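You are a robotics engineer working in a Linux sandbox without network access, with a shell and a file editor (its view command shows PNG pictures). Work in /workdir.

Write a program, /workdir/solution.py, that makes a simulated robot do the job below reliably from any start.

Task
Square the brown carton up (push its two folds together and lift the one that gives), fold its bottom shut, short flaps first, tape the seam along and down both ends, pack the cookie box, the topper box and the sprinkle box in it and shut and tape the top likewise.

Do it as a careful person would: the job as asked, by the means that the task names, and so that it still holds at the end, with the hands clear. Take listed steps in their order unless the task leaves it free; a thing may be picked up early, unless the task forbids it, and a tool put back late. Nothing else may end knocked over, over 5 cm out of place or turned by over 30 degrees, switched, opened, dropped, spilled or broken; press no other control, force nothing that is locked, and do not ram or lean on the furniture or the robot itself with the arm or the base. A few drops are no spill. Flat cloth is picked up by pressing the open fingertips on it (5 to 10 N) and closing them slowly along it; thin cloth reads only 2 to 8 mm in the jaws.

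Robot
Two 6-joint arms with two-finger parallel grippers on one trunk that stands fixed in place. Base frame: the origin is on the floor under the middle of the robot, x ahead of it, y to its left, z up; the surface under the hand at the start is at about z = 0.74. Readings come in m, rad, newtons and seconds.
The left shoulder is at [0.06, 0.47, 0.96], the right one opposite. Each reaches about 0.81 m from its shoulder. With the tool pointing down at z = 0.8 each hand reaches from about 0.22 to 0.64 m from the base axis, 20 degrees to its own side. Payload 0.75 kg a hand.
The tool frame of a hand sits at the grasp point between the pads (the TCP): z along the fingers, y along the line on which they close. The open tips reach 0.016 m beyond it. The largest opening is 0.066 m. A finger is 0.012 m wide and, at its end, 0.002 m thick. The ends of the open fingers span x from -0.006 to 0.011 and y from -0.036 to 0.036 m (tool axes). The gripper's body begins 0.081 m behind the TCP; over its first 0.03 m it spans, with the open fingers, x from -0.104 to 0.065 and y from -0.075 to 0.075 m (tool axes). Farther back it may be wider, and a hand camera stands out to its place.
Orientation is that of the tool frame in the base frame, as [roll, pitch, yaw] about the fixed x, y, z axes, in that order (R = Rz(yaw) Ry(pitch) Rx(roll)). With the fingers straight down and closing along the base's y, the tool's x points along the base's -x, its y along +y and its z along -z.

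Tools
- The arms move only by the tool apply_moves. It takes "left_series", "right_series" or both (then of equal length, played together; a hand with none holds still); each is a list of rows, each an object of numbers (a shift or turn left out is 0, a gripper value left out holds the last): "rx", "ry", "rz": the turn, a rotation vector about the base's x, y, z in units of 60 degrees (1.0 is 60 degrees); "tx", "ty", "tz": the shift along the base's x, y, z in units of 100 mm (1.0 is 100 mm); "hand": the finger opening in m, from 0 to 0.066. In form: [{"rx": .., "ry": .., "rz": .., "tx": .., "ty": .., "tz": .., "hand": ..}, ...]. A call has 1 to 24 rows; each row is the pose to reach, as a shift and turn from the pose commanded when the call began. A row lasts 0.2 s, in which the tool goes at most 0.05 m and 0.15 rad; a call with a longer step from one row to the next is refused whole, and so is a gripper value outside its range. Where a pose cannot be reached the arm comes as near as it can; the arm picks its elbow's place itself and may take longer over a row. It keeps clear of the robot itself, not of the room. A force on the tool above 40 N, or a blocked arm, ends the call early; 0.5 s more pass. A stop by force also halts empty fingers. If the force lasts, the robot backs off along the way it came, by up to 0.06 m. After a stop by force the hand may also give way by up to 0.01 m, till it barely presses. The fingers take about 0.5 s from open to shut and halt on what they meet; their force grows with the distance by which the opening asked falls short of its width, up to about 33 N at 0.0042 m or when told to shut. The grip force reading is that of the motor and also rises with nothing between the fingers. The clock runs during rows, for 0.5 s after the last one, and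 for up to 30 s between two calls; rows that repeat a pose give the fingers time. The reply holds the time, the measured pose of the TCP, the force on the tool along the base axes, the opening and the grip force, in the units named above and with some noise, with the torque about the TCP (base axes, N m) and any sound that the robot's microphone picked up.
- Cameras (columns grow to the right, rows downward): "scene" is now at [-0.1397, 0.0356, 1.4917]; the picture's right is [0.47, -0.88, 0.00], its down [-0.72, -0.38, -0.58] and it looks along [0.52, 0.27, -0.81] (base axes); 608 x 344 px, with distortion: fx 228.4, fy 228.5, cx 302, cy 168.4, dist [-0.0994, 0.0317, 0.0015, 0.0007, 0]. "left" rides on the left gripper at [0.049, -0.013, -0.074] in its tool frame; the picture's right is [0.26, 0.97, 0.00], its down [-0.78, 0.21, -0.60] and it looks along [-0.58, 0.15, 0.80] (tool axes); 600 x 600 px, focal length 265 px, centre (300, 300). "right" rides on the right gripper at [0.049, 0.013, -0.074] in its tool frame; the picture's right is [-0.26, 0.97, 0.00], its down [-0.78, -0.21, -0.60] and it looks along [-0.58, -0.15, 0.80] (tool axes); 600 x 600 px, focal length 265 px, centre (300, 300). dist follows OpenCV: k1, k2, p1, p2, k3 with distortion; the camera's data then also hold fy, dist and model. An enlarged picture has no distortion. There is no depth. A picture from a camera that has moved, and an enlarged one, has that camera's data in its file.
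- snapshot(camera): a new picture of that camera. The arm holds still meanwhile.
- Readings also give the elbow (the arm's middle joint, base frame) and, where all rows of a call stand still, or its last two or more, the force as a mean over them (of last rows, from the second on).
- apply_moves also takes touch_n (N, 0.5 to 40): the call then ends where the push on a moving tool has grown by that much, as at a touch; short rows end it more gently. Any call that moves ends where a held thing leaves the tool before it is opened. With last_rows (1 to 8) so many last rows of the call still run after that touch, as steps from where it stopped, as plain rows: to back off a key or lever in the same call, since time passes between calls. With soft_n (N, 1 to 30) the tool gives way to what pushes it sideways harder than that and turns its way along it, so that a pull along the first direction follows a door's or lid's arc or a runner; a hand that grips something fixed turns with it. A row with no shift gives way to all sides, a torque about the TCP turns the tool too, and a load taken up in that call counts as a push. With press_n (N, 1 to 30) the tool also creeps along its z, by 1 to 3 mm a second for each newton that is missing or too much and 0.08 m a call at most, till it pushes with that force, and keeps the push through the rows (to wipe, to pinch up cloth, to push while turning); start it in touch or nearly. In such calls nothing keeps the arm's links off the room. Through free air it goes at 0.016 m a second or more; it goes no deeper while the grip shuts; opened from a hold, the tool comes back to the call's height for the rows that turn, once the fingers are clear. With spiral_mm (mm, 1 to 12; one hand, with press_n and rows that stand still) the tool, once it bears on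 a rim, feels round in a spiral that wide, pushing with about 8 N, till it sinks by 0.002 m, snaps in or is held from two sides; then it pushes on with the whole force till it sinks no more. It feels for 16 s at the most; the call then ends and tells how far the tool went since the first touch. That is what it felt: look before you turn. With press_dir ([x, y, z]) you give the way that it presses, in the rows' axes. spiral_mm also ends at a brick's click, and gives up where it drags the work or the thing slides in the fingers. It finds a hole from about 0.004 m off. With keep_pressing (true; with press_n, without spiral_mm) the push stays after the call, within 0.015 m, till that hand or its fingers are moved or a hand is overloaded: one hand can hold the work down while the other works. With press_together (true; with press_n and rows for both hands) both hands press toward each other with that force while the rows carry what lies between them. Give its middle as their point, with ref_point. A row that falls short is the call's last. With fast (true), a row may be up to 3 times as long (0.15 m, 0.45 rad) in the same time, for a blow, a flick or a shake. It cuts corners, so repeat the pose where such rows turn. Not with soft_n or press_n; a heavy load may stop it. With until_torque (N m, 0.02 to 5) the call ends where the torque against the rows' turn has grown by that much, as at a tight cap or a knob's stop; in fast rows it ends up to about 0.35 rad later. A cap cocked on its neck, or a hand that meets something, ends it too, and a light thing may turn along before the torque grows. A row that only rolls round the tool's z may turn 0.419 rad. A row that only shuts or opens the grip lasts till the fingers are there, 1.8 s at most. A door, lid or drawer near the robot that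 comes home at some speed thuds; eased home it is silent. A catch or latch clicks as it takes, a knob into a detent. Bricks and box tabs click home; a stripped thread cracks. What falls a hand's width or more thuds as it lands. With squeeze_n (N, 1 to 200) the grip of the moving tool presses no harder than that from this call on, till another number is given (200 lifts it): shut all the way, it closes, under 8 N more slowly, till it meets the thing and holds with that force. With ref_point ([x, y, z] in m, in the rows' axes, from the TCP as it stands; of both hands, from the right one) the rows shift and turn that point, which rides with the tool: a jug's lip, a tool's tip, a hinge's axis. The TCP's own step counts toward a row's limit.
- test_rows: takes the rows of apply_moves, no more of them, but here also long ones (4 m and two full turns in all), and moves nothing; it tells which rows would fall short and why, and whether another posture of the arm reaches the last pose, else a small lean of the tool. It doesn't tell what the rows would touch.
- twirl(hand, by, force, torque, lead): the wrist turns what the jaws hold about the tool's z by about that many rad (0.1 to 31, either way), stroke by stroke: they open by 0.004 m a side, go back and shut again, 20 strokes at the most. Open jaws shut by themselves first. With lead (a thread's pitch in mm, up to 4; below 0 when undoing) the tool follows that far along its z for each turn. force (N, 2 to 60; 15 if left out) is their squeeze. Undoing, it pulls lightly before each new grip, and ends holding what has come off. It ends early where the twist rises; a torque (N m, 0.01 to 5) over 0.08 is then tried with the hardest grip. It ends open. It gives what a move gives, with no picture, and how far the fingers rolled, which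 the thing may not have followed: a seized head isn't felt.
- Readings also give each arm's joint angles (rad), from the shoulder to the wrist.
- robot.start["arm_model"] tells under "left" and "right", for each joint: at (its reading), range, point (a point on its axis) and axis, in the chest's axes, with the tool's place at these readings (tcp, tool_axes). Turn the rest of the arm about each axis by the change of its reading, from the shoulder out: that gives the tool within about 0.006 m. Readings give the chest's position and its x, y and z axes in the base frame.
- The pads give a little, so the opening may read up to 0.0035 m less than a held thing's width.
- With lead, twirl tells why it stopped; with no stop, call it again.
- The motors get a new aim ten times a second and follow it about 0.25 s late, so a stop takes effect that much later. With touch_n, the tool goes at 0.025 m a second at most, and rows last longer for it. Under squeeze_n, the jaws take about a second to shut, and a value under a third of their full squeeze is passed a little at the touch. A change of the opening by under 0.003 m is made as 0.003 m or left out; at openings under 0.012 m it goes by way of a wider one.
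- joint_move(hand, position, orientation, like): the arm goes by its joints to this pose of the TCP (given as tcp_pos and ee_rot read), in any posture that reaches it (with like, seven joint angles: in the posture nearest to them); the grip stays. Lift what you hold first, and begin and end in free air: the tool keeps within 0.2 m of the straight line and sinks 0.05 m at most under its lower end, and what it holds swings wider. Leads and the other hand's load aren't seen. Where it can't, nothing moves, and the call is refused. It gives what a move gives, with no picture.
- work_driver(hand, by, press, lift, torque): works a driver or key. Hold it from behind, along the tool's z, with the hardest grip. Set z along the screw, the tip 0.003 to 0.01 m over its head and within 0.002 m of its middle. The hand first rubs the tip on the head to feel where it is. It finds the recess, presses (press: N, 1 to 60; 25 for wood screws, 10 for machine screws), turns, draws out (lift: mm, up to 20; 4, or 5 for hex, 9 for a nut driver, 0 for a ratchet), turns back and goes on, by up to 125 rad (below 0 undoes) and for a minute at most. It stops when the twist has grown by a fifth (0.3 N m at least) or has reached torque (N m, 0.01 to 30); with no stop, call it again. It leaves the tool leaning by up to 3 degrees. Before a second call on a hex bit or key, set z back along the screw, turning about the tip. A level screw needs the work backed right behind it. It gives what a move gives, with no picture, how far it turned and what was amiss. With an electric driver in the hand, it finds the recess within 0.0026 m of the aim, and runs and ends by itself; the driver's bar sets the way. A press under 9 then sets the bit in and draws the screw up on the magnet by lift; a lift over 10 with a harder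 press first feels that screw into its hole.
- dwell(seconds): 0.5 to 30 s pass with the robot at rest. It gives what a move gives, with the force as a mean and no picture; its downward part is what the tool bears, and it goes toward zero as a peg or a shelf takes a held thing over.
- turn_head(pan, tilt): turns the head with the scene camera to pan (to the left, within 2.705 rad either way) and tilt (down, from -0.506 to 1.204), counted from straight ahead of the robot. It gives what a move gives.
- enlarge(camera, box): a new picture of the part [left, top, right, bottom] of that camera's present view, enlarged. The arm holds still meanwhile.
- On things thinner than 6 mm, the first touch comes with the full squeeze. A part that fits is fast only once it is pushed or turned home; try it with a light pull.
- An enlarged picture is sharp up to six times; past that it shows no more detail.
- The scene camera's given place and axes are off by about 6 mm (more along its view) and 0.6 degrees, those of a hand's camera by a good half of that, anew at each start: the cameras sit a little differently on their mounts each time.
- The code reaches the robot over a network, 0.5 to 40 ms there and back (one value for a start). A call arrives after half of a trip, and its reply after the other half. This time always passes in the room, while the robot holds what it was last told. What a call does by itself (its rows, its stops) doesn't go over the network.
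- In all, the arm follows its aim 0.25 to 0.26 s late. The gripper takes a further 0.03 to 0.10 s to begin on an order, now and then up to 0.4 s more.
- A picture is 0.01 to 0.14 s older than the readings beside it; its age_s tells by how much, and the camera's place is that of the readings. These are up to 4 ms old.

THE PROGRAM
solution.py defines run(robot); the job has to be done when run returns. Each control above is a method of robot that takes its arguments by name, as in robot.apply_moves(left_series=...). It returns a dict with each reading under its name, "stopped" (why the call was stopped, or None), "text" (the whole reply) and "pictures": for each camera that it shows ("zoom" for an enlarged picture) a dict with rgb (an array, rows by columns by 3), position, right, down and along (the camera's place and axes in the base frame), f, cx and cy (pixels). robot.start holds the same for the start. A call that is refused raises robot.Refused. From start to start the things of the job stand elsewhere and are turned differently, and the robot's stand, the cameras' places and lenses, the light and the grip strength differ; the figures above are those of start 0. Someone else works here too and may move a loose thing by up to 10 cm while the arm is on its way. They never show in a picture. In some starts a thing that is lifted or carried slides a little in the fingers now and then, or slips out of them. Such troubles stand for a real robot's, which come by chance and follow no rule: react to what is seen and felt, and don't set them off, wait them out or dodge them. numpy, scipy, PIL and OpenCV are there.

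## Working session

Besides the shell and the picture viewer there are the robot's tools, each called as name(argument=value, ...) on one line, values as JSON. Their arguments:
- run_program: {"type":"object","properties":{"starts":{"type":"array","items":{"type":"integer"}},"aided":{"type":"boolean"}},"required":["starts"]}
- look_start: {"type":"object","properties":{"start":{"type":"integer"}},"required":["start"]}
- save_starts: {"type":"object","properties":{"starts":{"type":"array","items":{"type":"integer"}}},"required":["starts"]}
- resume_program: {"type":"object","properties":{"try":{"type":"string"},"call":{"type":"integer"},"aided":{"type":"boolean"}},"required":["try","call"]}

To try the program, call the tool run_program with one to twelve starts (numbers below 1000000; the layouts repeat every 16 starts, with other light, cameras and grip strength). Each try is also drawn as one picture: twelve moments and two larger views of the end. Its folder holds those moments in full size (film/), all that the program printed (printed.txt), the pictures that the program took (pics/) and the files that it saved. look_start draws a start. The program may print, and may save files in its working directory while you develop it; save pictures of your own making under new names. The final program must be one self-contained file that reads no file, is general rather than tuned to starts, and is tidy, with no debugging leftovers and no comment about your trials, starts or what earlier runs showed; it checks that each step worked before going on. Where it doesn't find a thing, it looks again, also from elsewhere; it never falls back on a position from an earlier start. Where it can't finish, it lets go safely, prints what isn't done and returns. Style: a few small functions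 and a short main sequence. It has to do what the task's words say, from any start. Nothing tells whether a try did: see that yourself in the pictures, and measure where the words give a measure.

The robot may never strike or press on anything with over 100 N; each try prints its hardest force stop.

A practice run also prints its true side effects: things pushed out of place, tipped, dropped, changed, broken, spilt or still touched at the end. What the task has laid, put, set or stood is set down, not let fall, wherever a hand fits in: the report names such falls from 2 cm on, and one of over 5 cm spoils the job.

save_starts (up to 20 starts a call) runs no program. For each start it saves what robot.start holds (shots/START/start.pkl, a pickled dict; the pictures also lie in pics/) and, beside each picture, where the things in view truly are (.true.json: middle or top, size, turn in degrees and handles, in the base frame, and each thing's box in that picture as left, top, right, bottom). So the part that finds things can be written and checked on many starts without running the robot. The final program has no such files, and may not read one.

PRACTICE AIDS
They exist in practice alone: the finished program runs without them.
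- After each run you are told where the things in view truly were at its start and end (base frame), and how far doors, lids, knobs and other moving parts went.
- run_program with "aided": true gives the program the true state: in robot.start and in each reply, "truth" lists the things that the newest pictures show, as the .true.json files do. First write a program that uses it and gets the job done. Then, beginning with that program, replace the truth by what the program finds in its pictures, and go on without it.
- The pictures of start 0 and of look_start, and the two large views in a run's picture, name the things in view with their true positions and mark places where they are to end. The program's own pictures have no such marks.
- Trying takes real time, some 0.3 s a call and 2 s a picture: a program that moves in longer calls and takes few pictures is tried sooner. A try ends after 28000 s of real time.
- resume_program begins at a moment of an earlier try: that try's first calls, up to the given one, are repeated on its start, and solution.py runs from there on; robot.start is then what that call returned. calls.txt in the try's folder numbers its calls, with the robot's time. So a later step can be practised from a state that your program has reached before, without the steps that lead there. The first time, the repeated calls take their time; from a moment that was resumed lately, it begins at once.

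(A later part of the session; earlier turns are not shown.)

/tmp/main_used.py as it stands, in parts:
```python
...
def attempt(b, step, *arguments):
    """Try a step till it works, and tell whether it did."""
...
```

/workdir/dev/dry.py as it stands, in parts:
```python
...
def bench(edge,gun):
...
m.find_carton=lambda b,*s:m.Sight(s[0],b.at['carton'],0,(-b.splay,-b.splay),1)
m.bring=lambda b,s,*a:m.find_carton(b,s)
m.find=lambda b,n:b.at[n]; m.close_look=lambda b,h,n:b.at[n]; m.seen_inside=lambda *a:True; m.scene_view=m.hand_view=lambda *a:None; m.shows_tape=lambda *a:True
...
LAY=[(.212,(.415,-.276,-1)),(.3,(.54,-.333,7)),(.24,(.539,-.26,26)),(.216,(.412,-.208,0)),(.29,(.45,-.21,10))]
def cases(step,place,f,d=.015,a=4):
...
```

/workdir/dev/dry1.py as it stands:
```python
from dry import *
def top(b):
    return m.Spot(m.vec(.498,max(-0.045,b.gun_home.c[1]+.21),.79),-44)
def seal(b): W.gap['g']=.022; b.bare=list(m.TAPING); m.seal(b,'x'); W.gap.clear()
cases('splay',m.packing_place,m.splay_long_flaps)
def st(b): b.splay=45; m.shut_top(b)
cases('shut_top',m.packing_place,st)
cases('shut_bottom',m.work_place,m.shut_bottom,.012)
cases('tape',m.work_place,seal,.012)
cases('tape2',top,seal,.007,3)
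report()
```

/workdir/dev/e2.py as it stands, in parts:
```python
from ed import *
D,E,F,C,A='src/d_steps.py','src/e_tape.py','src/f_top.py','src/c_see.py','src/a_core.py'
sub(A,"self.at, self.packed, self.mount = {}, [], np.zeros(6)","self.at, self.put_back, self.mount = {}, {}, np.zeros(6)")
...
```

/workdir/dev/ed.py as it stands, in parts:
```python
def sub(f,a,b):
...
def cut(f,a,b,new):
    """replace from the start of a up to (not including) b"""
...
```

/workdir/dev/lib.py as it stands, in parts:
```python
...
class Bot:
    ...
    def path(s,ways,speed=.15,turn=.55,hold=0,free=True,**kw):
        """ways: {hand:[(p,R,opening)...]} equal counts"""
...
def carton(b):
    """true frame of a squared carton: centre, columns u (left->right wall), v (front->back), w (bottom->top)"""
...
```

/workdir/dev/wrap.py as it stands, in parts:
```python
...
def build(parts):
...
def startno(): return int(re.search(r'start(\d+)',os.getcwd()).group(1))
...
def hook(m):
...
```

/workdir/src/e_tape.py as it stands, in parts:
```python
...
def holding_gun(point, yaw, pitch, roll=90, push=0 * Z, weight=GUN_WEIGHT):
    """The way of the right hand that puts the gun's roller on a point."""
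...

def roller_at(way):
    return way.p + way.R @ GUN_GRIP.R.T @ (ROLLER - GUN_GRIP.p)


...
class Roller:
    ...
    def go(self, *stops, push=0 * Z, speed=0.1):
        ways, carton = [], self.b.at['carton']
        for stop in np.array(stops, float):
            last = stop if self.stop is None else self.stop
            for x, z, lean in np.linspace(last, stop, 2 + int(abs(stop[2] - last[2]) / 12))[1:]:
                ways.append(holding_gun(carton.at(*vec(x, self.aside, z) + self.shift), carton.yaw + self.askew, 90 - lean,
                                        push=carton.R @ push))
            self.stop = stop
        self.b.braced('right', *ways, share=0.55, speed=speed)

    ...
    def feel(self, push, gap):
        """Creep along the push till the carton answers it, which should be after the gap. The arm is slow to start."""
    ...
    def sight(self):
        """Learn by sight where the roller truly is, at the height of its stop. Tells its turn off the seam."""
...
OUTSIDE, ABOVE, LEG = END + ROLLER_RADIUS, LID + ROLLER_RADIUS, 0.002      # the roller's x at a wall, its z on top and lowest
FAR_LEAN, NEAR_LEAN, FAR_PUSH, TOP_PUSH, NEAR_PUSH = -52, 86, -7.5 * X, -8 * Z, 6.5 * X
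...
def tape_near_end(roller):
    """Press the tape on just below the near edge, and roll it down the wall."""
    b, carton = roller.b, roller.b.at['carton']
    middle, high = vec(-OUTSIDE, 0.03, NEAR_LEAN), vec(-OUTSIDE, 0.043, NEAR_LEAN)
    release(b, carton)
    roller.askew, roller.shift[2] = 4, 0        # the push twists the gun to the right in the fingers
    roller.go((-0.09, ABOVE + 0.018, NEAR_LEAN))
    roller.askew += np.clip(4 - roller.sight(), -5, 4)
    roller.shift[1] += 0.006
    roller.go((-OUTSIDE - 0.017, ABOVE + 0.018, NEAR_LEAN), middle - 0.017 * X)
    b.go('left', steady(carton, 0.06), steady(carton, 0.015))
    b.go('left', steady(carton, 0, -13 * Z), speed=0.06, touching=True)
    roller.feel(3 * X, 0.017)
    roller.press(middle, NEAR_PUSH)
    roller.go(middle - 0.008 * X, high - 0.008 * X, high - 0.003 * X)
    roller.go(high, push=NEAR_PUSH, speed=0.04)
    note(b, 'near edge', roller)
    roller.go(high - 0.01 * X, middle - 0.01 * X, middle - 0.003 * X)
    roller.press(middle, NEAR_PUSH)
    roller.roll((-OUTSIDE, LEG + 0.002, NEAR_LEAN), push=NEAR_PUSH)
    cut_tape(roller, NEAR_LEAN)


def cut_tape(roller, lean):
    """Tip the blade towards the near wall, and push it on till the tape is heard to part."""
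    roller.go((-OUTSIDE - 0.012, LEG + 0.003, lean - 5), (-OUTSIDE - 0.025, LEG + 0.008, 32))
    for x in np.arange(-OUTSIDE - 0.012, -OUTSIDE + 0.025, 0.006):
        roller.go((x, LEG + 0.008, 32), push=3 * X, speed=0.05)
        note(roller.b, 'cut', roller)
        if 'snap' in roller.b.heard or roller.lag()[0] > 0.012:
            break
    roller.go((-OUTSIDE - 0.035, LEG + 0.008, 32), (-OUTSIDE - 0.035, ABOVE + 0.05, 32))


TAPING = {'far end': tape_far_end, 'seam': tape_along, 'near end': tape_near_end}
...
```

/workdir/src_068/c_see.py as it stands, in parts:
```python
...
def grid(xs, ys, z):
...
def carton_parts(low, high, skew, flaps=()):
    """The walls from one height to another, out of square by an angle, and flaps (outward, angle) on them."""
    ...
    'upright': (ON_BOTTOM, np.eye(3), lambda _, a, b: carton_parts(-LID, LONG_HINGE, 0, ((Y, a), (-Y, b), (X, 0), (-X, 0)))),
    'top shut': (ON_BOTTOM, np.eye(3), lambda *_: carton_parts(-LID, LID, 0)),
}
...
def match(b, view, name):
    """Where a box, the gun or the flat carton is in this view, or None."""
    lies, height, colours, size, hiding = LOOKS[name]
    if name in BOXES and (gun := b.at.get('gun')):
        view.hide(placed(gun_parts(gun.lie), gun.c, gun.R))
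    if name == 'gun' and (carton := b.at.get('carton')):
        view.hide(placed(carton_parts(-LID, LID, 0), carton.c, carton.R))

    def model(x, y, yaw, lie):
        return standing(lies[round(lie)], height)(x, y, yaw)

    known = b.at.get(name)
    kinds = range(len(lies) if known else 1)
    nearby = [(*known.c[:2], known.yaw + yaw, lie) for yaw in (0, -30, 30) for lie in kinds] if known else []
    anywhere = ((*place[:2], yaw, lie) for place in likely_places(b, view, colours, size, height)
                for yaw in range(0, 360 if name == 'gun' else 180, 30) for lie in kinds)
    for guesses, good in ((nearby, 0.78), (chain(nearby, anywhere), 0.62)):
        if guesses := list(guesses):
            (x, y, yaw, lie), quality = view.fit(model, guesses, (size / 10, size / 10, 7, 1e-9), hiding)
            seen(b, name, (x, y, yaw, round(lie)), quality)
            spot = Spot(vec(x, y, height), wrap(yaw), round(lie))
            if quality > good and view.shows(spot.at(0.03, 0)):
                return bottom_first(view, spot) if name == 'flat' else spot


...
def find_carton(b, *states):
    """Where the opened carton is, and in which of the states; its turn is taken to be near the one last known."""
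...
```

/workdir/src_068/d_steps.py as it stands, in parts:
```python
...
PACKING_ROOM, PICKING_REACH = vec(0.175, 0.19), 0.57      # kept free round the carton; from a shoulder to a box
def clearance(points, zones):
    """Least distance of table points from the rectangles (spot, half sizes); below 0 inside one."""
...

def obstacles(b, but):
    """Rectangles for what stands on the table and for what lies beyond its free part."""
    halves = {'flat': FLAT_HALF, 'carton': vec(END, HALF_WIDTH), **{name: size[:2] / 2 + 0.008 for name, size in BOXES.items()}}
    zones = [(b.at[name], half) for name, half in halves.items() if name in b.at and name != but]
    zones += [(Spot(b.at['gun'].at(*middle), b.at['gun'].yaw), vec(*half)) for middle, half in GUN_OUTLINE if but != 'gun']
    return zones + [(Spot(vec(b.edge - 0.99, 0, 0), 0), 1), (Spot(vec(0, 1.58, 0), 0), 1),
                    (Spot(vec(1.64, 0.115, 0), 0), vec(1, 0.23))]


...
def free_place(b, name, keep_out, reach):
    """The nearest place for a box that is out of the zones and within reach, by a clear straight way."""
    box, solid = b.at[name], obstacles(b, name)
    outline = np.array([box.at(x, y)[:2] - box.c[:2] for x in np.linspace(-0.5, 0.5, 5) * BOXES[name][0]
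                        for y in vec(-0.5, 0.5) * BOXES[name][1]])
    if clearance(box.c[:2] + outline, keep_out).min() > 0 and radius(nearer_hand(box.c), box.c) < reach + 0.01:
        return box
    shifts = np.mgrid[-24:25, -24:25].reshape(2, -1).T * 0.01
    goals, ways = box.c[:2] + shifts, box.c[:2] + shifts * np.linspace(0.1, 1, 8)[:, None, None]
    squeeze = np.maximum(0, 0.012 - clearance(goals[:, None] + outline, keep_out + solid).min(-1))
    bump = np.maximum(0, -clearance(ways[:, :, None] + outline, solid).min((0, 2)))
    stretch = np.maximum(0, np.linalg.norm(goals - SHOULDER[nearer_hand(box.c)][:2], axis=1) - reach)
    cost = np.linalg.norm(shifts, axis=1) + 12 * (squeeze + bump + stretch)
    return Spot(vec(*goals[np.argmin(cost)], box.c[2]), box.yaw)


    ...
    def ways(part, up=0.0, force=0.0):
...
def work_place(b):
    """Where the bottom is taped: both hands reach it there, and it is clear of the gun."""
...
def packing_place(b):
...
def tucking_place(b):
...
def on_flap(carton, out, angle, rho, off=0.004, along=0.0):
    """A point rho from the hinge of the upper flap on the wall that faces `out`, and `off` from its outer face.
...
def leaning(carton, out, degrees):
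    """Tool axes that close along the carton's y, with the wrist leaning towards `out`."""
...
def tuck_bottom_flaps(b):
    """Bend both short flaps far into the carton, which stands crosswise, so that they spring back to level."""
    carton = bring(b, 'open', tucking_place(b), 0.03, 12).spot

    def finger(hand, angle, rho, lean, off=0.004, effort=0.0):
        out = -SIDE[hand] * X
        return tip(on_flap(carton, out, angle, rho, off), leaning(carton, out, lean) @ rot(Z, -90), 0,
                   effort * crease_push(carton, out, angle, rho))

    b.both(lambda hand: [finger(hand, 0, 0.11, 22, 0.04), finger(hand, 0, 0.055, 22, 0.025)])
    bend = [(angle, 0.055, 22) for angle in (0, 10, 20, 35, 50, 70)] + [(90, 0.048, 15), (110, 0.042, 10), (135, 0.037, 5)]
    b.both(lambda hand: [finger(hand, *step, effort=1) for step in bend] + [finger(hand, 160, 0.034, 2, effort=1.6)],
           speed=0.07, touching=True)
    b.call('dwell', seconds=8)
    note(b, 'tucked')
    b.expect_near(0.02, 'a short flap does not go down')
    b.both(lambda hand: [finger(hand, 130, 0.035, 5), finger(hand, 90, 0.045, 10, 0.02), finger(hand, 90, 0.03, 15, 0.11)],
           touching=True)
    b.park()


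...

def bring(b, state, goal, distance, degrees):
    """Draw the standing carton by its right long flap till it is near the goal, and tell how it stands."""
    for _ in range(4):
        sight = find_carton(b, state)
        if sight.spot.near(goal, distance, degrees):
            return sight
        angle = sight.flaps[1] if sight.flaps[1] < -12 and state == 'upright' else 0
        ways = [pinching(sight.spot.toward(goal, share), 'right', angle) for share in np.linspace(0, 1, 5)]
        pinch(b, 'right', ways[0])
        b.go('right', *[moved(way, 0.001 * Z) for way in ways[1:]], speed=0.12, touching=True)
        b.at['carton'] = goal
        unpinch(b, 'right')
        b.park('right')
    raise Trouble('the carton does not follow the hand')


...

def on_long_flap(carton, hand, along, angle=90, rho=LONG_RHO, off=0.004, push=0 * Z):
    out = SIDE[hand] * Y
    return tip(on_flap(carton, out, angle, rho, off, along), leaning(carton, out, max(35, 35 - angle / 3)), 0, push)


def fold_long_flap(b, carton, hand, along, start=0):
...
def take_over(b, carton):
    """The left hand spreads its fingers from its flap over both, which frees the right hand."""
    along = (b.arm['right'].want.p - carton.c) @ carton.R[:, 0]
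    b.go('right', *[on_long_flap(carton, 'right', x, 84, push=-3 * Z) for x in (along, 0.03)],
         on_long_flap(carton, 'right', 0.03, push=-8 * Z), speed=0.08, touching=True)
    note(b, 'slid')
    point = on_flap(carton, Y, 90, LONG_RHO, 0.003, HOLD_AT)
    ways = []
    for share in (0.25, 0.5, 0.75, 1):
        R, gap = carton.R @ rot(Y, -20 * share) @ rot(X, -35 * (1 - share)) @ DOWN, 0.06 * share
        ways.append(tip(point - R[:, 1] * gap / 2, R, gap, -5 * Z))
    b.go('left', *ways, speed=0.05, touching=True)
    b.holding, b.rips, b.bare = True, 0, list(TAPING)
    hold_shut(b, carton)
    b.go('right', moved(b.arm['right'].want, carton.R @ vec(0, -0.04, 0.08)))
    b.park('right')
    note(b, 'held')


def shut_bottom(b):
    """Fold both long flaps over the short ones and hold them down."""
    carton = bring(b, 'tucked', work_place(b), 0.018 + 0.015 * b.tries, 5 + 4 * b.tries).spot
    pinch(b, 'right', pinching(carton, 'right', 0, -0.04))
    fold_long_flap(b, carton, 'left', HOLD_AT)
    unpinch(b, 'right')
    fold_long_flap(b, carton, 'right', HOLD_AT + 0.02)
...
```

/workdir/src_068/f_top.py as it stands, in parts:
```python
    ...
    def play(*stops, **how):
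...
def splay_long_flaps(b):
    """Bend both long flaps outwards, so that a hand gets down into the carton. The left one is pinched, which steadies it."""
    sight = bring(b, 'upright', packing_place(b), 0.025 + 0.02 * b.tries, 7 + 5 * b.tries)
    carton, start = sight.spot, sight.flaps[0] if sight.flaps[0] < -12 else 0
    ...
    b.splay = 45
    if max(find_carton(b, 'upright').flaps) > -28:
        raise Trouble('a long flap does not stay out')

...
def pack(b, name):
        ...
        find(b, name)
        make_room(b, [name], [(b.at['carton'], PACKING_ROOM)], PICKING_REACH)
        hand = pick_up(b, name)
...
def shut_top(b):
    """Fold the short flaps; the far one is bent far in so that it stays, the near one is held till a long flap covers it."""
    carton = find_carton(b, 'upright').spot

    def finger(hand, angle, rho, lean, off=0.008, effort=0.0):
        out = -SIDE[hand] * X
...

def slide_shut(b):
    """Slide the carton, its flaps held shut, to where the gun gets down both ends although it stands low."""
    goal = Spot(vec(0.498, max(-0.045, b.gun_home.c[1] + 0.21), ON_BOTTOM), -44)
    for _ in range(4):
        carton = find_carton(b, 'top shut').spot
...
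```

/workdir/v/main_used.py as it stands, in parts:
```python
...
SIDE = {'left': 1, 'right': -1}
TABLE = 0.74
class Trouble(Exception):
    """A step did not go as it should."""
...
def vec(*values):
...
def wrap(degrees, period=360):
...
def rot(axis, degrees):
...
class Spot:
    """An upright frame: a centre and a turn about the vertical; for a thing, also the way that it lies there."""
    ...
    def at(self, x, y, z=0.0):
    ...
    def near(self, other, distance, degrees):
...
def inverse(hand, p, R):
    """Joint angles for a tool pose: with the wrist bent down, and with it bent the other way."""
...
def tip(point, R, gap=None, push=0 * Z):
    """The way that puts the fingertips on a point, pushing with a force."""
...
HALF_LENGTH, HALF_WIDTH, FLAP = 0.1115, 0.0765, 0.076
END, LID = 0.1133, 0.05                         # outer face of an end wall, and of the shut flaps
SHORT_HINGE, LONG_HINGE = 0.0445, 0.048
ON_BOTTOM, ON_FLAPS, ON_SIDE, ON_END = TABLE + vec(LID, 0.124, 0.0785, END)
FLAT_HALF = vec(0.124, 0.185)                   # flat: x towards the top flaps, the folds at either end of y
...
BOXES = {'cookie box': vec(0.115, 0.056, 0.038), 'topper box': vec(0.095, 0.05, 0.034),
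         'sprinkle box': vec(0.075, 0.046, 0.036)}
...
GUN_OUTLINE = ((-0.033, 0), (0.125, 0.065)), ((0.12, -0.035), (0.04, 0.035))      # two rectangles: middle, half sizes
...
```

```bash
cd /workdir/dev; cat > /tmp/e.py <<'EOF'
from ed import *
# gun lean adapts to the robot's base
sub('src/e_tape.py','''def roller_at(way):''','''def clears_base(way):
    """Whether the back of the gripper stays off the robot's base."""
    x, _, z = way.p + way.R @ vec(-0.104, 0, -0.1)
    return z > np.interp(x, (0.115, 0.13, 0.142, 0.15), (0.94, 0.915, 0.885, TABLE))


def roller_at(way):''')
sub('src/e_tape.py','''                ways.append(holding_gun(carton.at(*vec(x, self.aside, z) + self.shift), carton.yaw + self.askew, 90 - lean,
                                        push=carton.R @ push))
''','''                point = carton.at(*vec(x, self.aside, z) + self.shift)
                steeper = [holding_gun(point, carton.yaw + self.askew, 90 - lean + less, push=carton.R @ push) for less in range(25)]
                ways.append(next(filter(clears_base, steeper), steeper[-1]))
''')
sub('src/e_tape.py',"roller.go((-OUTSIDE - 0.017, ABOVE + 0.018, NEAR_LEAN), middle - 0.017 * X)","roller.go((-OUTSIDE - 0.014, ABOVE + 0.018, NEAR_LEAN), middle - 0.014 * X)")
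sub('src/e_tape.py',"roller.feel(3 * X, 0.017)","roller.feel(3 * X, 0.014)")
sub('src/e_tape.py',"np.clip(4 - roller.sight(), -5, 4)","np.clip(4 - roller.sight(), -5, 3)")
sub('src/e_tape.py',"    cut_tape(roller, NEAR_LEAN)","    cut_tape(roller)")
sub('src/e_tape.py',"def cut_tape(roller, lean):","def cut_tape(roller):")
sub('src/e_tape.py',"LEG + 0.003, lean - 5)","LEG + 0.003, 70)")
# where the top is taped
sub('src/d_steps.py','''def obstacles(b, but):''','''def gun_zones(gun):
    return [(Spot(gun.at(*middle), gun.yaw), vec(*half)) for middle, half in GUN_OUTLINE]


def obstacles(b, but):''')
sub('src/d_steps.py','''    zones += [(Spot(b.at['gun'].at(*middle), b.at['gun'].yaw), vec(*half)) for middle, half in GUN_OUTLINE if but != 'gun']
''','''    zones += gun_zones(b.at['gun']) if but != 'gun' else []
''')
sub('src/d_steps.py','''    halves = {'flat': FLAT_HALF, 'carton': vec(END, HALF_WIDTH), **{name: size[:2] / 2 + 0.008 for name, size in BOXES.items()}}
''','''    halves = {'flat': FLAT_HALF, 'carton': PACKING_ROOM - 0.015 if b.splay else vec(END, HALF_WIDTH),
              **{name: size[:2] / 2 + 0.008 for name, size in BOXES.items()}}
''')
sub('src/d_steps.py','''    cost = np.linalg.norm(shifts, axis=1) + 12 * (squeeze + bump + stretch)
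''','''    by_gun = np.maximum(0, 0.045 - clearance(goals[:, None] + outline, gun_zones(b.gun_home)).min(-1))
    cost = np.linalg.norm(shifts, axis=1) + 12 * (squeeze + bump + stretch) + 3 * by_gun
''')
sub('src/f_top.py','''def slide_shut(b):
    """Slide the carton, its flaps held shut, to where the gun gets down both ends although it stands low."""
    goal = Spot(vec(0.498, max(-0.045, b.gun_home.c[1] + 0.21), ON_BOTTOM), -44)
''','''def taping_place(b):
    """Where the gun gets down both ends of the carton although it stands low: as far right as the lying gun allows."""
    floor = grid(np.linspace(-END, END, 9), np.linspace(-HALF_WIDTH, HALF_WIDTH, 7), 0)
    for y in np.arange(-0.05, 0.03, 0.005):
        spot = Spot(vec(0.501, y, ON_BOTTOM), np.interp(y, (-0.05, 0), (-49, -43)))
        if clearance((spot.c + floor @ spot.R.T)[..., :2], gun_zones(b.gun_home)).min() > 0.015:
            break
    return spot


def slide_shut(b):
    """Slide the carton, its flaps held shut, to where it is taped."""
    goal = taping_place(b)
''')
# bring
sub('src/d_steps.py','''def bring(b, state, goal, distance, degrees):''','''def bring(b, goal, distance, degrees, *states):''')
sub('src/d_steps.py','''        sight = find_carton(b, state)
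        if sight.spot.near(goal, distance''','''        sight = find_carton(b, *states)
        if sight.spot.near(goal, distance''')
sub('src/d_steps.py',"if sight.flaps[1] < -12 and state == 'upright' else 0","if abs(sight.flaps[1]) > 12 and 'upright' in states else 0")
sub('src/d_steps.py',"bring(b, 'open', tucking_place(b), 0.03, 12)","bring(b, tucking_place(b), 0.03, 12, 'open')")
sub('src/d_steps.py',"bring(b, 'tucked', work_place(b), 0.018 + 0.015 * b.tries, 5 + 4 * b.tries)","bring(b, work_place(b), 0.018 + 0.015 * b.tries, 5 + 4 * b.tries, 'tucked')")
sub('src/f_top.py',"bring(b, 'upright', packing_place(b), 0.025 + 0.02 * b.tries, 7 + 5 * b.tries)","bring(b, packing_place(b), 0.025 + 0.02 * b.tries, 7 + 5 * b.tries, 'upright')")
sub('src/f_top.py',"""    find_carton(b, 'upright')
    if not (b.tries""","""    bring(b, packing_place(b), 0.05 + 0.01 * b.tries, 14 + 3 * b.tries, 'upright')
    if not (b.tries""")
sub('src/f_top.py',"[(b.at['carton'], PACKING_ROOM)], PICKING_REACH)","[(b.at['carton'], PACKING_ROOM - 0.015)], PICKING_REACH + 0.035)")
sub('src/f_top.py',"""    carton = find_carton(b, 'upright').spot

    def finger(hand, angle, rho, lean, off=0.008""","""    carton = bring(b, packing_place(b), 0.045 + 0.01 * b.tries, 12 + 3 * b.tries, 'upright', 'half shut').spot

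    def finger(hand, angle, rho, lean, off=0.008""")
sub('src/c_see.py',"""    'top shut': (""","""    'half shut': (ON_BOTTOM, np.eye(3), lambda _, a, b: carton_parts(-LID, LONG_HINGE, 0, ((Y, a), (-Y, b)))),
    'top shut': (""")
sub('src/d_steps.py',"    b.holding, b.rips, b.bare = True, 0, list(TAPING)","    b.holding, b.splay, b.rips, b.bare = True, 0, 0, list(TAPING)")
# twist against the singularity
sub('src/d_steps.py','''off=0.004, push=0 * Z):
    out = SIDE[hand] * Y
    return tip(on_flap(carton, out, angle, rho, off, along), leaning(carton, out, max(35, 35 - angle / 3)), 0, push)
''','''off=0.004, push=0 * Z):
    """The way of a hand with its fingertip on its long flap. Low down, the right one is twisted to keep its wrist bent."""
    out, twist = SIDE[hand] * Y, np.interp(angle, (0, 50), (20, 0)) * (hand == 'right' and carton.c[2] < ON_FLAPS)
    return tip(on_flap(carton, out, angle, rho, off, along), rot(Z, twist) @ leaning(carton, out, max(35, 35 - angle / 3)), 0, push)
''')
sub('src/c_see.py',"(chain(nearby, anywhere), 0.62))","(chain(nearby, anywhere), 0.72 if len(kinds) > 1 else 0.62))")
sub('dev/dry.py',"m.bring=lambda b,s,*a:m.find_carton(b,s)","m.bring=lambda b,g,d,a,*s:m.find_carton(b,*s)")
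sub('dev/dry1.py',"    return m.Spot(m.vec(.498,max(-0.045,b.gun_home.c[1]+.21),.79),-44)","    return m.taping_place(b)")
sub('dev/dry1.py',"cases('shut_top',m.packing_place,st)","cases('shut_top',m.packing_place,st,.025,10)")
EOF
PYTHONPATH=. python /tmp/e.py; cd ..; python dev/chk.py; cd dev; python dry1.py; cat > /tmp/p.py <<'EOF'
import sys; sys.path.insert(0,'/workdir/dev')
from dry import *
for e,g in LAY: p=m.taping_place(bench(e,g)); print(g,p.c,p.yaw)
EOF
python /tmp/p.py
```

```text
undefined []
unused ['JOINT_RANGE', 'run'] []
1798 lines
('shut_bottom', 'r wrist') 0.009 left shut (0.29, -0.21, 0.012, 0.012, -4) [ 0.323 -0.008  1.025]
('shut_top', 'r limit') 0.099 short shut (0.3, -0.333, 0.025, 0.025, 10) [0.505 0.05  0.82 ]
('shut_top', 'r wrist') 0.048  (0.3, -0.333, 0.025, 0.025, 10) [0.55  0.04  0.897]
('splay', 'l railtable') 0.001 inside (0.212, -0.276, 0, 0, 0) [0.396 0.147 0.847]
('tape', 'r wrist') 0.005 sighted (0.3, -0.333, 0.012, 0.012, 4) [ 0.695 -0.09   0.951]
('tape2', 'r limit') 0.207 bear (0.29, -0.21, 0.007, 0.007, -3) [0.292 0.254 0.84 ]
('tape2', 'r rail') 0.000 bear (0.216, -0.208, -0.007, 0.007, 0) [0.277 0.213 0.877]
('tape2', 'r railtable') 0.025 bear (0.212, -0.276, 0, 0, 0) [0.297 0.188 0.84 ]
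('tape2', 'r wrist') 0.012 sighted (0.29, -0.21, 0.007, 0.007, -3) [0.284 0.262 0.875]
('tape2', 'r wristlow') 0.005 bear (0.212, -0.276, -0.007, 0.007, 0) [0.29  0.195 0.84 ]
(0.415, -0.276, -1) [ 0.501 -0.05   0.79 ] -49.0
(0.54, -0.333, 7) [ 0.501 -0.05   0.79 ] -49.0
(0.539, -0.26, 26) [ 0.501 -0.045  0.79 ] -48.4
(0.412, -0.208, 0) [ 0.501 -0.01   0.79 ] -44.2
(0.45, -0.21, 10) [0.501 0.02  0.79 ] -43.0
```

```bash
cd /workdir/dev; cat > /tmp/e.py <<'EOF'
from ed import *
cut('src/e_tape.py','def clears_base(way):','def roller_at(way)','''def high_enough(way):
    """Whether the gripper stays off the table and the robot's base, and the shoulder within its range."""
    x, _, z = way.p + way.R @ vec(-0.104, 0, -0.1)
    return (z > np.interp(x, (0.115, 0.13, 0.142, 0.15), (0.94, 0.915, 0.885, TABLE + 0.12))
            and inverse('right', way.p, way.R)[1][1] < 1.18)


''')
sub('src/e_tape.py','''                steeper = [holding_gun(point, carton.yaw + self.askew, 90 - lean + less, push=carton.R @ push) for less in range(25)]
                ways.append(next(filter(clears_base, steeper), steeper[-1]))
''','''                steeper = [holding_gun(point, carton.yaw + self.askew, 90 - less, push=carton.R @ push)
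                           for less in np.arange(lean, min(lean, 62) - 1, -1)]
                ways.append(next(filter(high_enough, steeper), steeper[-1]))
''')
sub('src/f_top.py',"0.045 + 0.01 * b.tries, 12 + 3 * b.tries","0.035 + 0.01 * b.tries, 8 + 3 * b.tries")
sub('dev/dry1.py',"st,.025,10)","st,.022,7)")
EOF
PYTHONPATH=. python /tmp/e.py; python dry1.py; cat > sol_main.py <<'EOF'
import sys; sys.path.insert(0,'/workdir/dev')
import wrap,warnings
warnings.filterwarnings('ignore')
STOP='end'
DISPLACE={50:'sprinkle',52:'shut2'}
NAMES='survey open stand tuck shut tape gun flip upright splay cookie topper sprinkle shut2 slide tape2 gun2'.split()
def run(robot):
    m=wrap.build('abcdefg'); wrap.hook(m)
    def att(n,f,*a):
        def g(b):
            if DISPLACE.get(wrap.startno())==n:
                p=m.packing_place(b); m.attempt(b,m.bring,m.Spot(p.c+m.vec(0,-.03,0),-45),.03,8,'upright'); print('displaced')
            if not m.attempt(b,f,*a): b.holding=False; m.attempt(b,m.let_go); raise m.Trouble('gave up')
        return g
    wrap.play(robot,m,[(n,att(n,*s[1:])) for n,s in zip(NAMES,m.JOB)]+[('end',None)],STOP)
EOF
cp sol_main.py ../solution.py
```

```text
('shut_bottom', 'r wrist') 0.009 left shut (0.29, -0.21, 0.012, 0.012, -4) [ 0.323 -0.008  1.025]
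('shut_top', 'r limit') 0.098 short shut (0.3, -0.333, 0.022, 0.022, 7) [0.502 0.042 0.82 ]
('shut_top', 'r wrist') 0.033  (0.3, -0.333, 0.022, 0.022, 7) [0.547 0.03  0.897]
('splay', 'l railtable') 0.001 inside (0.212, -0.276, 0, 0, 0) [0.396 0.147 0.847]
('tape', 'r wrist') 0.005 sighted (0.3, -0.333, 0.012, 0.012, 4) [ 0.695 -0.09   0.951]
('tape2', 'r limit') 0.083 sighted (0.29, -0.21, 0.007, 0.007, 3) [ 0.75  -0.165  0.877]
('tape2', 'r rail') 0.000 bear (0.216, -0.208, -0.007, 0.007, 0) [0.277 0.213 0.877]
('tape2', 'r railtable') 0.015 bear (0.3, -0.333, 0.007, 0.007, 3) [0.294 0.182 0.849]
('tape2', 'r wrist') 0.004 sighted (0.29, -0.21, 0.007, 0.007, -3) [0.288 0.259 0.938]
```

run_program(starts=[24,42,13,39,29,44,47,50,51,52,53,54], aided=true)

```text
start 24: the program ran to its end; ended at 772 s after 455 calls; force stops 0; side effects: none; picture: runs/071_start24/film.png
truly, at the start (base frame, m): cookie box middle [0.437, 0.342, 0.759], turned 0.0 degrees; brown carton inside top [0.381, 0.14, 0.818], turned -90.0 degrees; topper box middle [0.613, 0.227, 0.757], turned -118.0 degrees; sprinkle box middle [0.621, -0.114, 0.758], turned -77.0 degrees; brown carton back bottom flap middle [0.337, -0.01, 0.751], turned to 0.0 degrees (shut 90.0, open 0.0); brown carton back wall middle [0.423, -0.01, 0.751], turned to 178.0 degrees (shut 90.0, open 0.0); brown carton back top flap middle [0.509, -0.01, 0.751], turned to 0.0 degrees (shut 90.0, open 0.0); brown carton front bottom flap middle [0.337, 0.14, 0.742], turned to 0.0 degrees (shut 90.0, open 0.0); brown carton left bottom flap middle [0.34, 0.175, 0.748], turned to 0.0 degrees (shut 90.0, open 0.0); brown carton left wall middle [0.423, 0.175, 0.748], turned to 2.0 degrees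 (shut 90.0, open 0.0); brown carton left top flap middle [0.505, 0.175, 0.748], turned to 0.0 degrees (shut 90.0, open 0.0); red tape gun middle [0.452, -0.321, 0.769], turned 10.0 degrees
truly, at the end (base frame, m): brown carton middle [0.447, -0.096, 0.79], turned 133.0 degrees; cookie box middle [0.47, -0.005, 0.766], turned -136.0 degrees; brown carton inside top [0.503, -0.044, 0.748], turned 133.0 degrees; topper box middle [0.521, -0.058, 0.763], turned 42.0 degrees; small dropper bottle middle [0.358, -0.529, 0.773], turned -115.0 degrees; red tape gun middle [0.452, -0.327, 0.769], turned 8.0 degrees; small dropper bottle middle [0.398, -0.571, 0.773], turned -90.0 degrees; small dropper bottle middle [0.358, -0.613, 0.773], turned -65.0 degrees; small dropper bottle middle [0.398, -0.655, 0.773], turned -115.0 degrees; small dropper bottle middle [0.358, -0.697, 0.773], turned -90.0 degrees; colour holder middle [0.468, -0.655, 0.753], turned -90.0 degrees; brown carton front top flap middle [0.475, -0.07, 0.838], turned to 90.1 degrees (shut 90.0, open 0.0); brown carton left top flap middle [0.556, -0.098, 0.834], turned to 90.6 degrees (shut 90.0, open 0.0); small dropper bottle middle [0.398, -0.739, 0.773], turned -65.0 degrees
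truly, parts that move: brown carton back bottom flap turns from 90 (shut) to 0 (open) degrees: 0 at the start, 0 to 90.5 on the way, 90 at the end; brown carton back wall turns from 90 (shut) to 0 (open) degrees: 178 at the start, 45 to 178 on the way, 88.4 at the end; brown carton back top flap turns from 90 (shut) to 0 (open) degrees: 0 at the start, -80.9 to 90.3 on the way, 90.3 at the end; brown carton front bottom flap turns from 90 (shut) to 0 (open) degrees: 0 at the start, -1.1 to 90.5 on the way, 90 at the end; brown carton left bottom flap turns from 90 (shut) to 0 (open) degrees: 0 at the start, -0.2 to 155.1 on the way, 89.7 at the end; brown carton left wall turns from 90 (shut) to 0 (open) degrees: 2 at the start, 2 to 135 on the way, 91.6 at the end; brown carton left top flap turns from 90 (shut) to 0 (open) degrees: 0 at the start, 0 to 150.7 on the way, 90.6 at the end; brown carton front top flap turns from 90 (shut) to 0 (open) degrees: 0 at the start, -91.5 to 90.3 on the way, 90.1 at the end
stop before end call 455 rt 2776

start 42: the program ran to its end; ended at 797 s after 469 calls; force stops 0; side effects: none; picture: runs/071_start42/film.png
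truly, at the start (base frame, m): brown carton middle [0.392, 0.167, 0.742], turned 1.0 degrees; cookie box middle [0.548, 0.383, 0.759], turned -126.0 degrees; brown carton inside top [0.392, 0.125, 0.818], turned 1.0 degrees; topper box middle [0.391, 0.394, 0.757], turned -60.0 degrees; sprinkle box middle [0.55, -0.141, 0.758], turned 77.0 degrees; brown carton left bottom flap middle [0.357, 0.084, 0.748], turned to 0.0 degrees (shut 90.0, open 0.0); brown carton front bottom flap middle [0.392, 0.081, 0.742], turned to 0.1 degrees (shut 90.0, open 0.0); brown carton left top flap middle [0.356, 0.249, 0.748], turned to 0.0 degrees (shut 90.0, open 0.0); brown carton left wall middle [0.357, 0.167, 0.748], turned to 2.0 degrees (shut 90.0, open 0.0); brown carton front top flap middle [0.391, 0.253, 0.742], turned to 0.0 degrees (shut 90.0, open 0.0); brown carton back top flap middle [0.541, 0.255, 0.751], turned to 0.0 degrees (shut 90.0, open 0.0); brown carton back wall middle [0.542, 0.168, 0.751], turned to 178.0 degrees (shut 90.0, open 0.0); brown carton back bottom flap middle [0.542, 0.082, 0.751], turned to 0.0 degrees (shut 90.0, open 0.0); red tape gun middle [0.445, -0.319, 0.769], turned 0.0 degrees
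truly, at the end (base frame, m): brown carton middle [0.442, -0.096, 0.79], turned 134.0 degrees; cookie box middle [0.475, 0.001, 0.766], turned 43.0 degrees; topper box middle [0.519, -0.054, 0.763], turned -138.0 degrees; small dropper bottle middle [0.358, -0.529, 0.773], turned -115.0 degrees; red tape gun middle [0.449, -0.329, 0.769], turned 0.0 degrees; small dropper bottle middle [0.398, -0.571, 0.773], turned -90.0 degrees; small dropper bottle middle [0.358, -0.613, 0.773], turned -65.0 degrees; small dropper bottle middle [0.398, -0.655, 0.773], turned -115.0 degrees; small dropper bottle middle [0.358, -0.697, 0.773], turned -90.0 degrees; colour holder middle [0.468, -0.655, 0.753], turned -90.0 degrees; brown carton front top flap middle [0.47, -0.07, 0.838], turned to 90.2 degrees (shut 90.0, open 0.0); small dropper bottle middle [0.398, -0.739, 0.773], turned -65.0 degrees; brown carton left top flap middle [0.551, -0.097, 0.834], turned to 90.5 degrees (shut 90.0, open 0.0)
truly, parts that move: brown carton left bottom flap turns from 90 (shut) to 0 (open) degrees: 0 at the start, -0.4 to 155.6 on the way, 89.7 at the end; brown carton front bottom flap turns from 90 (shut) to 0 (open) degrees: 0.1 at the start, -1.3 to 90.5 on the way, 90 at the end; brown carton left top flap turns from 90 (shut) to 0 (open) degrees: 0 at the start, 0 to 150.5 on the way, 90.5 at the end; brown carton left wall turns from 90 (shut) to 0 (open) degrees: 2 at the start, 2 to 135 on the way, 91.3 at the end; brown carton front top flap turns from 90 (shut) to 0 (open) degrees: 0 at the start, -92.1 to 90.3 on the way, 90.2 at the end; brown carton back top flap turns from 90 (shut) to 0 (open) degrees: 0 at the start, -80.4 to 90.3 on the way, 90.2 at the end; brown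 carton back wall turns from 90 (shut) to 0 (open) degrees: 178 at the start, 45 to 178 on the way, 88.7 at the end; brown carton back bottom flap turns from 90 (shut) to 0 (open) degrees: 0 at the start, 0 to 90.6 on the way, 90 at the end
Trouble: the carton did not open
stop before end call 469 rt 2775

start 13: the program ran to its end; ended at 731 s after 423 calls; force stops 0; side effects: none; picture: runs/071_start13/film.png
truly, at the start (base frame, m): brown carton middle [0.324, 0.243, 0.742], turned -80.0 degrees; cookie box middle [0.449, 0.414, 0.759], turned 170.0 degrees; brown carton inside top [0.282, 0.236, 0.818], turned -80.0 degrees; topper box middle [0.596, 0.278, 0.757], turned 12.0 degrees; sprinkle box middle [0.572, -0.066, 0.758], turned -8.0 degrees; brown carton back bottom flap middle [0.265, 0.08, 0.751], turned to 0.0 degrees (shut 90.0, open 0.0); brown carton back wall middle [0.35, 0.096, 0.751], turned to 178.0 degrees (shut 90.0, open 0.0); brown carton left top flap middle [0.399, 0.292, 0.748], turned to 0.0 degrees (shut 90.0, open 0.0); brown carton back top flap middle [0.435, 0.111, 0.751], turned to 0.0 degrees (shut 90.0, open 0.0); brown carton left wall middle [0.317, 0.278, 0.748], turned to 2.0 degrees (shut 90.0, open 0.0); brown carton left bottom flap middle [0.236, 0.263, 0.748], turned to 0.0 degrees (shut 90.0, open 0.0); brown carton front top flap middle [0.409, 0.258, 0.742], turned to 0.0 degrees (shut 90.0, open 0.0); red tape gun middle [0.412, -0.208, 0.769], turned 0.0 degrees; brown carton front bottom flap middle [0.239, 0.228, 0.742], turned to 0.0 degrees (shut 90.0, open 0.0)
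truly, at the end (base frame, m): brown carton middle [0.345, -0.05, 0.79], turned 158.0 degrees; cookie box middle [0.528, 0.413, 0.759], turned 170.0 degrees; brown carton inside top [0.374, 0.021, 0.748], turned 158.0 degrees; topper box middle [0.596, 0.278, 0.757], turned 12.0 degrees; sprinkle box middle [0.556, -0.175, 0.758], turned -16.0 degrees; small dropper bottle middle [0.308, -0.429, 0.773], turned -115.0 degrees; small dropper bottle middle [0.348, -0.471, 0.773], turned -90.0 degrees; small dropper bottle middle [0.308, -0.513, 0.773], turned -65.0 degrees; small dropper bottle middle [0.348, -0.555, 0.773], turned -115.0 degrees; small dropper bottle middle [0.308, -0.597, 0.773], turned -90.0 degrees; colour holder middle [0.418, -0.555, 0.753], turned -90.0 degrees; brown carton back top flap middle [0.413, 0.118, 0.865], turned to -44.7 degrees (shut 90.0, open 0.0); red tape gun middle [0.413, -0.218, 0.769], turned -4.0 degrees; small dropper bottle middle [0.348, -0.639, 0.773], turned -65.0 degrees; brown carton front top flap middle [0.333, -0.078, 0.861], turned to -52.3 degrees (shut 90.0, open 0.0); brown carton right top flap middle [0.271, 0.063, 0.872], turned to 1.3 degrees (shut 90.0, open 0.0)
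truly, parts that move: brown carton back bottom flap turns from 90 (shut) to 0 (open) degrees: 0 at the start, -1.1 to 90.6 on the way, 90.3 at the end; brown carton back wall turns from 90 (shut) to 0 (open) degrees: 178 at the start, 45 to 178 on the way, 90.1 at the end; brown carton left top flap turns from 90 (shut) to 0 (open) degrees: 0 at the start, 0 to 3.5 on the way, 3.5 at the end; brown carton back top flap turns from 90 (shut) to 0 (open) degrees: 0 at the start, -81 to 6.2 on the way, -44.7 at the end; brown carton left wall turns from 90 (shut) to 0 (open) degrees: 2 at the start, 2 to 135 on the way, 89.9 at the end; brown carton left bottom flap turns from 90 (shut) to 0 (open) degrees: 0 at the start, -2.4 to 154.8 on the way, 90.4 at the end; brown carton front top flap turns from 90 (shut) to 0 (open) degrees: 0 at the start, -93.8 to 3 on the way, -52.3 at the end; brown carton front bottom flap turns from 90 (shut) to 0 (open) degrees: 0 at the start, -1.2 to 90.6 on the way, 90.1 at the end
Trouble: a finger meets the top of the cookie box
Trouble: a finger meets the top of the cookie box
Trouble: a finger meets the top of the cookie box
Trouble: a finger meets the top of the cookie box
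Trouble: a finger meets the top of the cookie box
FAILED cookie Trouble('gave up') ['g:13'] rt 2474

start 39: the program ran to its end; ended at 754 s after 417 calls; force stops 0; side effects: none; picture: runs/071_start39/film.png
truly, at the start (base frame, m): brown carton middle [0.419, 0.026, 0.742], turned -107.0 degrees; cookie box middle [0.391, 0.32, 0.759], turned -148.0 degrees; brown carton inside top [0.379, 0.038, 0.818], turned -107.0 degrees; topper box middle [0.512, 0.263, 0.757], turned 104.0 degrees; sprinkle box middle [0.634, -0.058, 0.758], turned -57.0 degrees; brown carton back wall middle [0.375, -0.118, 0.751], turned to 178.0 degrees (shut 90.0, open 0.0); brown carton back bottom flap middle [0.293, -0.092, 0.751], turned to 0.0 degrees (shut 90.0, open 0.0); brown carton back top flap middle [0.458, -0.143, 0.751], turned to 0.0 degrees (shut 90.0, open 0.0); brown carton front bottom flap middle [0.337, 0.051, 0.742], turned to 0.0 degrees (shut 90.0, open 0.0); brown carton left wall middle [0.43, 0.059, 0.748], turned to 2.0 degrees (shut 90.0, open 0.0); brown carton left bottom flap middle [0.351, 0.083, 0.748], turned to 0.0 degrees (shut 90.0, open 0.0); brown carton front top flap middle [0.502, 0.0, 0.742], turned to 0.0 degrees (shut 90.0, open 0.0); brown carton left top flap middle [0.508, 0.035, 0.748], turned to 0.0 degrees (shut 90.0, open 0.0); red tape gun middle [0.545, -0.271, 0.769], turned 27.0 degrees
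truly, at the end (base frame, m): brown carton middle [0.454, -0.106, 0.79], turned 132.0 degrees; cookie box middle [0.478, -0.009, 0.766], turned 42.0 degrees; topper box middle [0.522, -0.064, 0.762], turned 42.0 degrees; small dropper bottle middle [0.358, -0.529, 0.773], turned -115.0 degrees; small dropper bottle middle [0.398, -0.571, 0.773], turned -90.0 degrees; small dropper bottle middle [0.358, -0.613, 0.773], turned -65.0 degrees; small dropper bottle middle [0.398, -0.655, 0.773], turned -115.0 degrees; red tape gun middle [0.547, -0.272, 0.769], turned 24.0 degrees; small dropper bottle middle [0.358, -0.697, 0.773], turned -90.0 degrees; brown carton front top flap middle [0.483, -0.081, 0.838], turned to 89.9 degrees (shut 90.0, open 0.0); colour holder middle [0.468, -0.655, 0.753], turned -90.0 degrees; brown carton left top flap middle [0.561, -0.109, 0.834], turned to 90.7 degrees (shut 90.0, open 0.0); small dropper bottle middle [0.398, -0.739, 0.773], turned -65.0 degrees
truly, parts that move: brown carton back wall turns from 90 (shut) to 0 (open) degrees: 178 at the start, 45 to 178 on the way, 89.8 at the end; brown carton back bottom flap turns from 90 (shut) to 0 (open) degrees: 0 at the start, -1.5 to 90.6 on the way, 90 at the end; brown carton back top flap turns from 90 (shut) to 0 (open) degrees: 0 at the start, -80 to 90.3 on the way, 90.3 at the end; brown carton front bottom flap turns from 90 (shut) to 0 (open) degrees: 0 at the start, -1.5 to 90.4 on the way, 90 at the end; brown carton left wall turns from 90 (shut) to 0 (open) degrees: 2 at the start, 2 to 135 on the way, 90.2 at the end; brown carton left bottom flap turns from 90 (shut) to 0 (open) degrees: 0 at the start, -1.5 to 154.2 on the way, 89.7 at the end; brown carton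 front top flap turns from 90 (shut) to 0 (open) degrees: 0 at the start, -100.4 to 90.4 on the way, 89.9 at the end; brown carton left top flap turns from 90 (shut) to 0 (open) degrees: 0 at the start, 0 to 150.9 on the way, 90.7 at the end
Trouble: a hand does not reach its place
Trouble: a hand does not reach its place
stop before end call 417 rt 2649

start 29: the program ran to its end; ended at 667 s after 364 calls; force stops 0; side effects: none; picture: runs/071_start29/film.png
truly, at the start (base frame, m): brown carton middle [0.324, 0.243, 0.742], turned -80.0 degrees; cookie box middle [0.449, 0.414, 0.759], turned 170.0 degrees; brown carton inside top [0.282, 0.236, 0.818], turned -80.0 degrees; topper box middle [0.596, 0.278, 0.757], turned 12.0 degrees; sprinkle box middle [0.572, -0.066, 0.758], turned -8.0 degrees; brown carton back bottom flap middle [0.265, 0.08, 0.751], turned to 0.0 degrees (shut 90.0, open 0.0); brown carton back wall middle [0.35, 0.096, 0.751], turned to 178.0 degrees (shut 90.0, open 0.0); brown carton left top flap middle [0.399, 0.292, 0.748], turned to 0.0 degrees (shut 90.0, open 0.0); brown carton left wall middle [0.317, 0.278, 0.748], turned to 2.0 degrees (shut 90.0, open 0.0); brown carton back top flap middle [0.435, 0.111, 0.751], turned to 0.0 degrees (shut 90.0, open 0.0); brown carton front top flap middle [0.409, 0.258, 0.742], turned to 0.0 degrees (shut 90.0, open 0.0); brown carton left bottom flap middle [0.236, 0.263, 0.748], turned to 0.0 degrees (shut 90.0, open 0.0); brown carton front bottom flap middle [0.239, 0.228, 0.742], turned to 0.0 degrees (shut 90.0, open 0.0); red tape gun middle [0.412, -0.208, 0.769], turned 0.0 degrees
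truly, at the end (base frame, m): brown carton middle [0.448, -0.052, 0.79], turned 137.0 degrees; cookie box middle [0.453, 0.037, 0.766], turned 46.0 degrees; brown carton inside top [0.5, 0.004, 0.748], turned 137.0 degrees; topper box middle [0.513, -0.007, 0.762], turned -133.0 degrees; small dropper bottle middle [0.308, -0.429, 0.773], turned -115.0 degrees; small dropper bottle middle [0.348, -0.471, 0.773], turned -90.0 degrees; small dropper bottle middle [0.308, -0.513, 0.773], turned -65.0 degrees; small dropper bottle middle [0.348, -0.555, 0.773], turned -115.0 degrees; small dropper bottle middle [0.308, -0.597, 0.773], turned -90.0 degrees; colour holder middle [0.418, -0.555, 0.753], turned -90.0 degrees; red tape gun middle [0.42, -0.218, 0.769], turned -2.0 degrees; small dropper bottle middle [0.348, -0.639, 0.773], turned -65.0 degrees; small dropper bottle middle [0.308, -0.681, 0.773], turned -115.0 degrees; brown carton right wall middle [0.419, 0.079, 0.79], turned to 90.7 degrees (shut 90.0, open 0.0); brown carton right top flap middle [0.446, 0.053, 0.834], turned to 89.7 degrees (shut 90.0, open 0.0); striped tea towel middle [0.607, -0.546, 0.767], its own corners [[0.62, -0.404, 0.766], [0.542, -0.546, 0.745], [0.688, -0.648, 0.747], [0.677, -0.562, 0.745]], 20% lying open
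truly, parts that move: brown carton back bottom flap turns from 90 (shut) to 0 (open) degrees: 0 at the start, 0 to 90.5 on the way, 90 at the end; brown carton back wall turns from 90 (shut) to 0 (open) degrees: 178 at the start, 45 to 178 on the way, 89.3 at the end; brown carton left top flap turns from 90 (shut) to 0 (open) degrees: 0 at the start, 0 to 151.1 on the way, 90.6 at the end; brown carton left wall turns from 90 (shut) to 0 (open) degrees: 2 at the start, 2 to 135 on the way, 90.7 at the end; brown carton back top flap turns from 90 (shut) to 0 (open) degrees: 0 at the start, -80.8 to 90.3 on the way, 89.6 at the end; brown carton front top flap turns from 90 (shut) to 0 (open) degrees: 0 at the start, -88.5 to 90.3 on the way, 89.1 at the end; brown carton left bottom flap turns from 90 (shut) to 0 (open) degrees: 0 at the start, -3.2 to 155.3 on the way, 89.7 at the end; brown carton front bottom flap turns from 90 (shut) to 0 (open) degrees: 0 at the start, -2.4 to 90.5 on the way, 90 at the end
stop before end call 364 rt 2316

start 44: the program ran to its end; ended at 632 s after 362 calls; force stops 0; side effects: none; picture: runs/071_start44/film.png
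truly, at the start (base frame, m): brown carton middle [0.479, 0.144, 0.742], turned -118.0 degrees; cookie box middle [0.378, 0.411, 0.759], turned -59.0 degrees; brown carton inside top [0.441, 0.164, 0.818], turned -118.0 degrees; topper box middle [0.621, 0.362, 0.757], turned -39.0 degrees; sprinkle box middle [0.548, -0.12, 0.758], turned 45.0 degrees; brown carton back bottom flap middle [0.333, 0.051, 0.751], turned to 0.0 degrees (shut 90.0, open 0.0); brown carton back wall middle [0.409, 0.011, 0.751], turned to 178.0 degrees (shut 90.0, open 0.0); brown carton back top flap middle [0.486, -0.028, 0.751], turned to 0.0 degrees (shut 90.0, open 0.0); brown carton left bottom flap middle [0.422, 0.214, 0.748], turned to 0.0 degrees (shut 90.0, open 0.0); brown carton front bottom flap middle [0.402, 0.184, 0.742], turned to 0.0 degrees (shut 90.0, open 0.0); brown carton left wall middle [0.495, 0.175, 0.748], turned to 2.0 degrees (shut 90.0, open 0.0); brown carton left top flap middle [0.568, 0.137, 0.748], turned to 0.0 degrees (shut 90.0, open 0.0); brown carton front top flap middle [0.555, 0.104, 0.742], turned to 0.0 degrees (shut 90.0, open 0.0); red tape gun middle [0.438, -0.314, 0.769], turned 18.0 degrees
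truly, at the end (base frame, m): brown carton middle [0.453, -0.11, 0.79], turned 132.0 degrees; cookie box middle [0.479, -0.019, 0.766], turned -137.0 degrees; topper box middle [0.531, -0.071, 0.763], turned -138.0 degrees; small dropper bottle middle [0.358, -0.529, 0.773], turned -115.0 degrees; small dropper bottle middle [0.398, -0.571, 0.773], turned -90.0 degrees; red tape gun middle [0.444, -0.324, 0.769], turned 16.0 degrees; small dropper bottle middle [0.358, -0.613, 0.773], turned -65.0 degrees; small dropper bottle middle [0.398, -0.655, 0.773], turned -115.0 degrees; small dropper bottle middle [0.358, -0.697, 0.773], turned -90.0 degrees; colour holder middle [0.468, -0.655, 0.753], turned -90.0 degrees; brown carton front top flap middle [0.482, -0.085, 0.838], turned to 90.2 degrees (shut 90.0, open 0.0); small dropper bottle middle [0.398, -0.739, 0.773], turned -65.0 degrees; brown carton left top flap middle [0.56, -0.114, 0.834], turned to 90.3 degrees (shut 90.0, open 0.0)
truly, parts that move: brown carton back bottom flap turns from 90 (shut) to 0 (open) degrees: 0 at the start, 0 to 90.6 on the way, 90 at the end; brown carton back wall turns from 90 (shut) to 0 (open) degrees: 178 at the start, 45 to 178 on the way, 90.2 at the end; brown carton back top flap turns from 90 (shut) to 0 (open) degrees: 0 at the start, -79.9 to 90.3 on the way, 90.3 at the end; brown carton left bottom flap turns from 90 (shut) to 0 (open) degrees: 0 at the start, -0.9 to 155.6 on the way, 89.7 at the end; brown carton front bottom flap turns from 90 (shut) to 0 (open) degrees: 0 at the start, -1.5 to 90.6 on the way, 90 at the end; brown carton left wall turns from 90 (shut) to 0 (open) degrees: 2 at the start, 2 to 135 on the way, 89.8 at the end; brown carton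 left top flap turns from 90 (shut) to 0 (open) degrees: 0 at the start, 0 to 151.1 on the way, 90.3 at the end; brown carton front top flap turns from 90 (shut) to 0 (open) degrees: 0 at the start, -91.9 to 90.3 on the way, 90.2 at the end
stop before end call 362 rt 2163

start 47: the program ran to its end; ended at 659 s after 369 calls; force stops 0; side effects: none; picture: runs/071_start47/film.png
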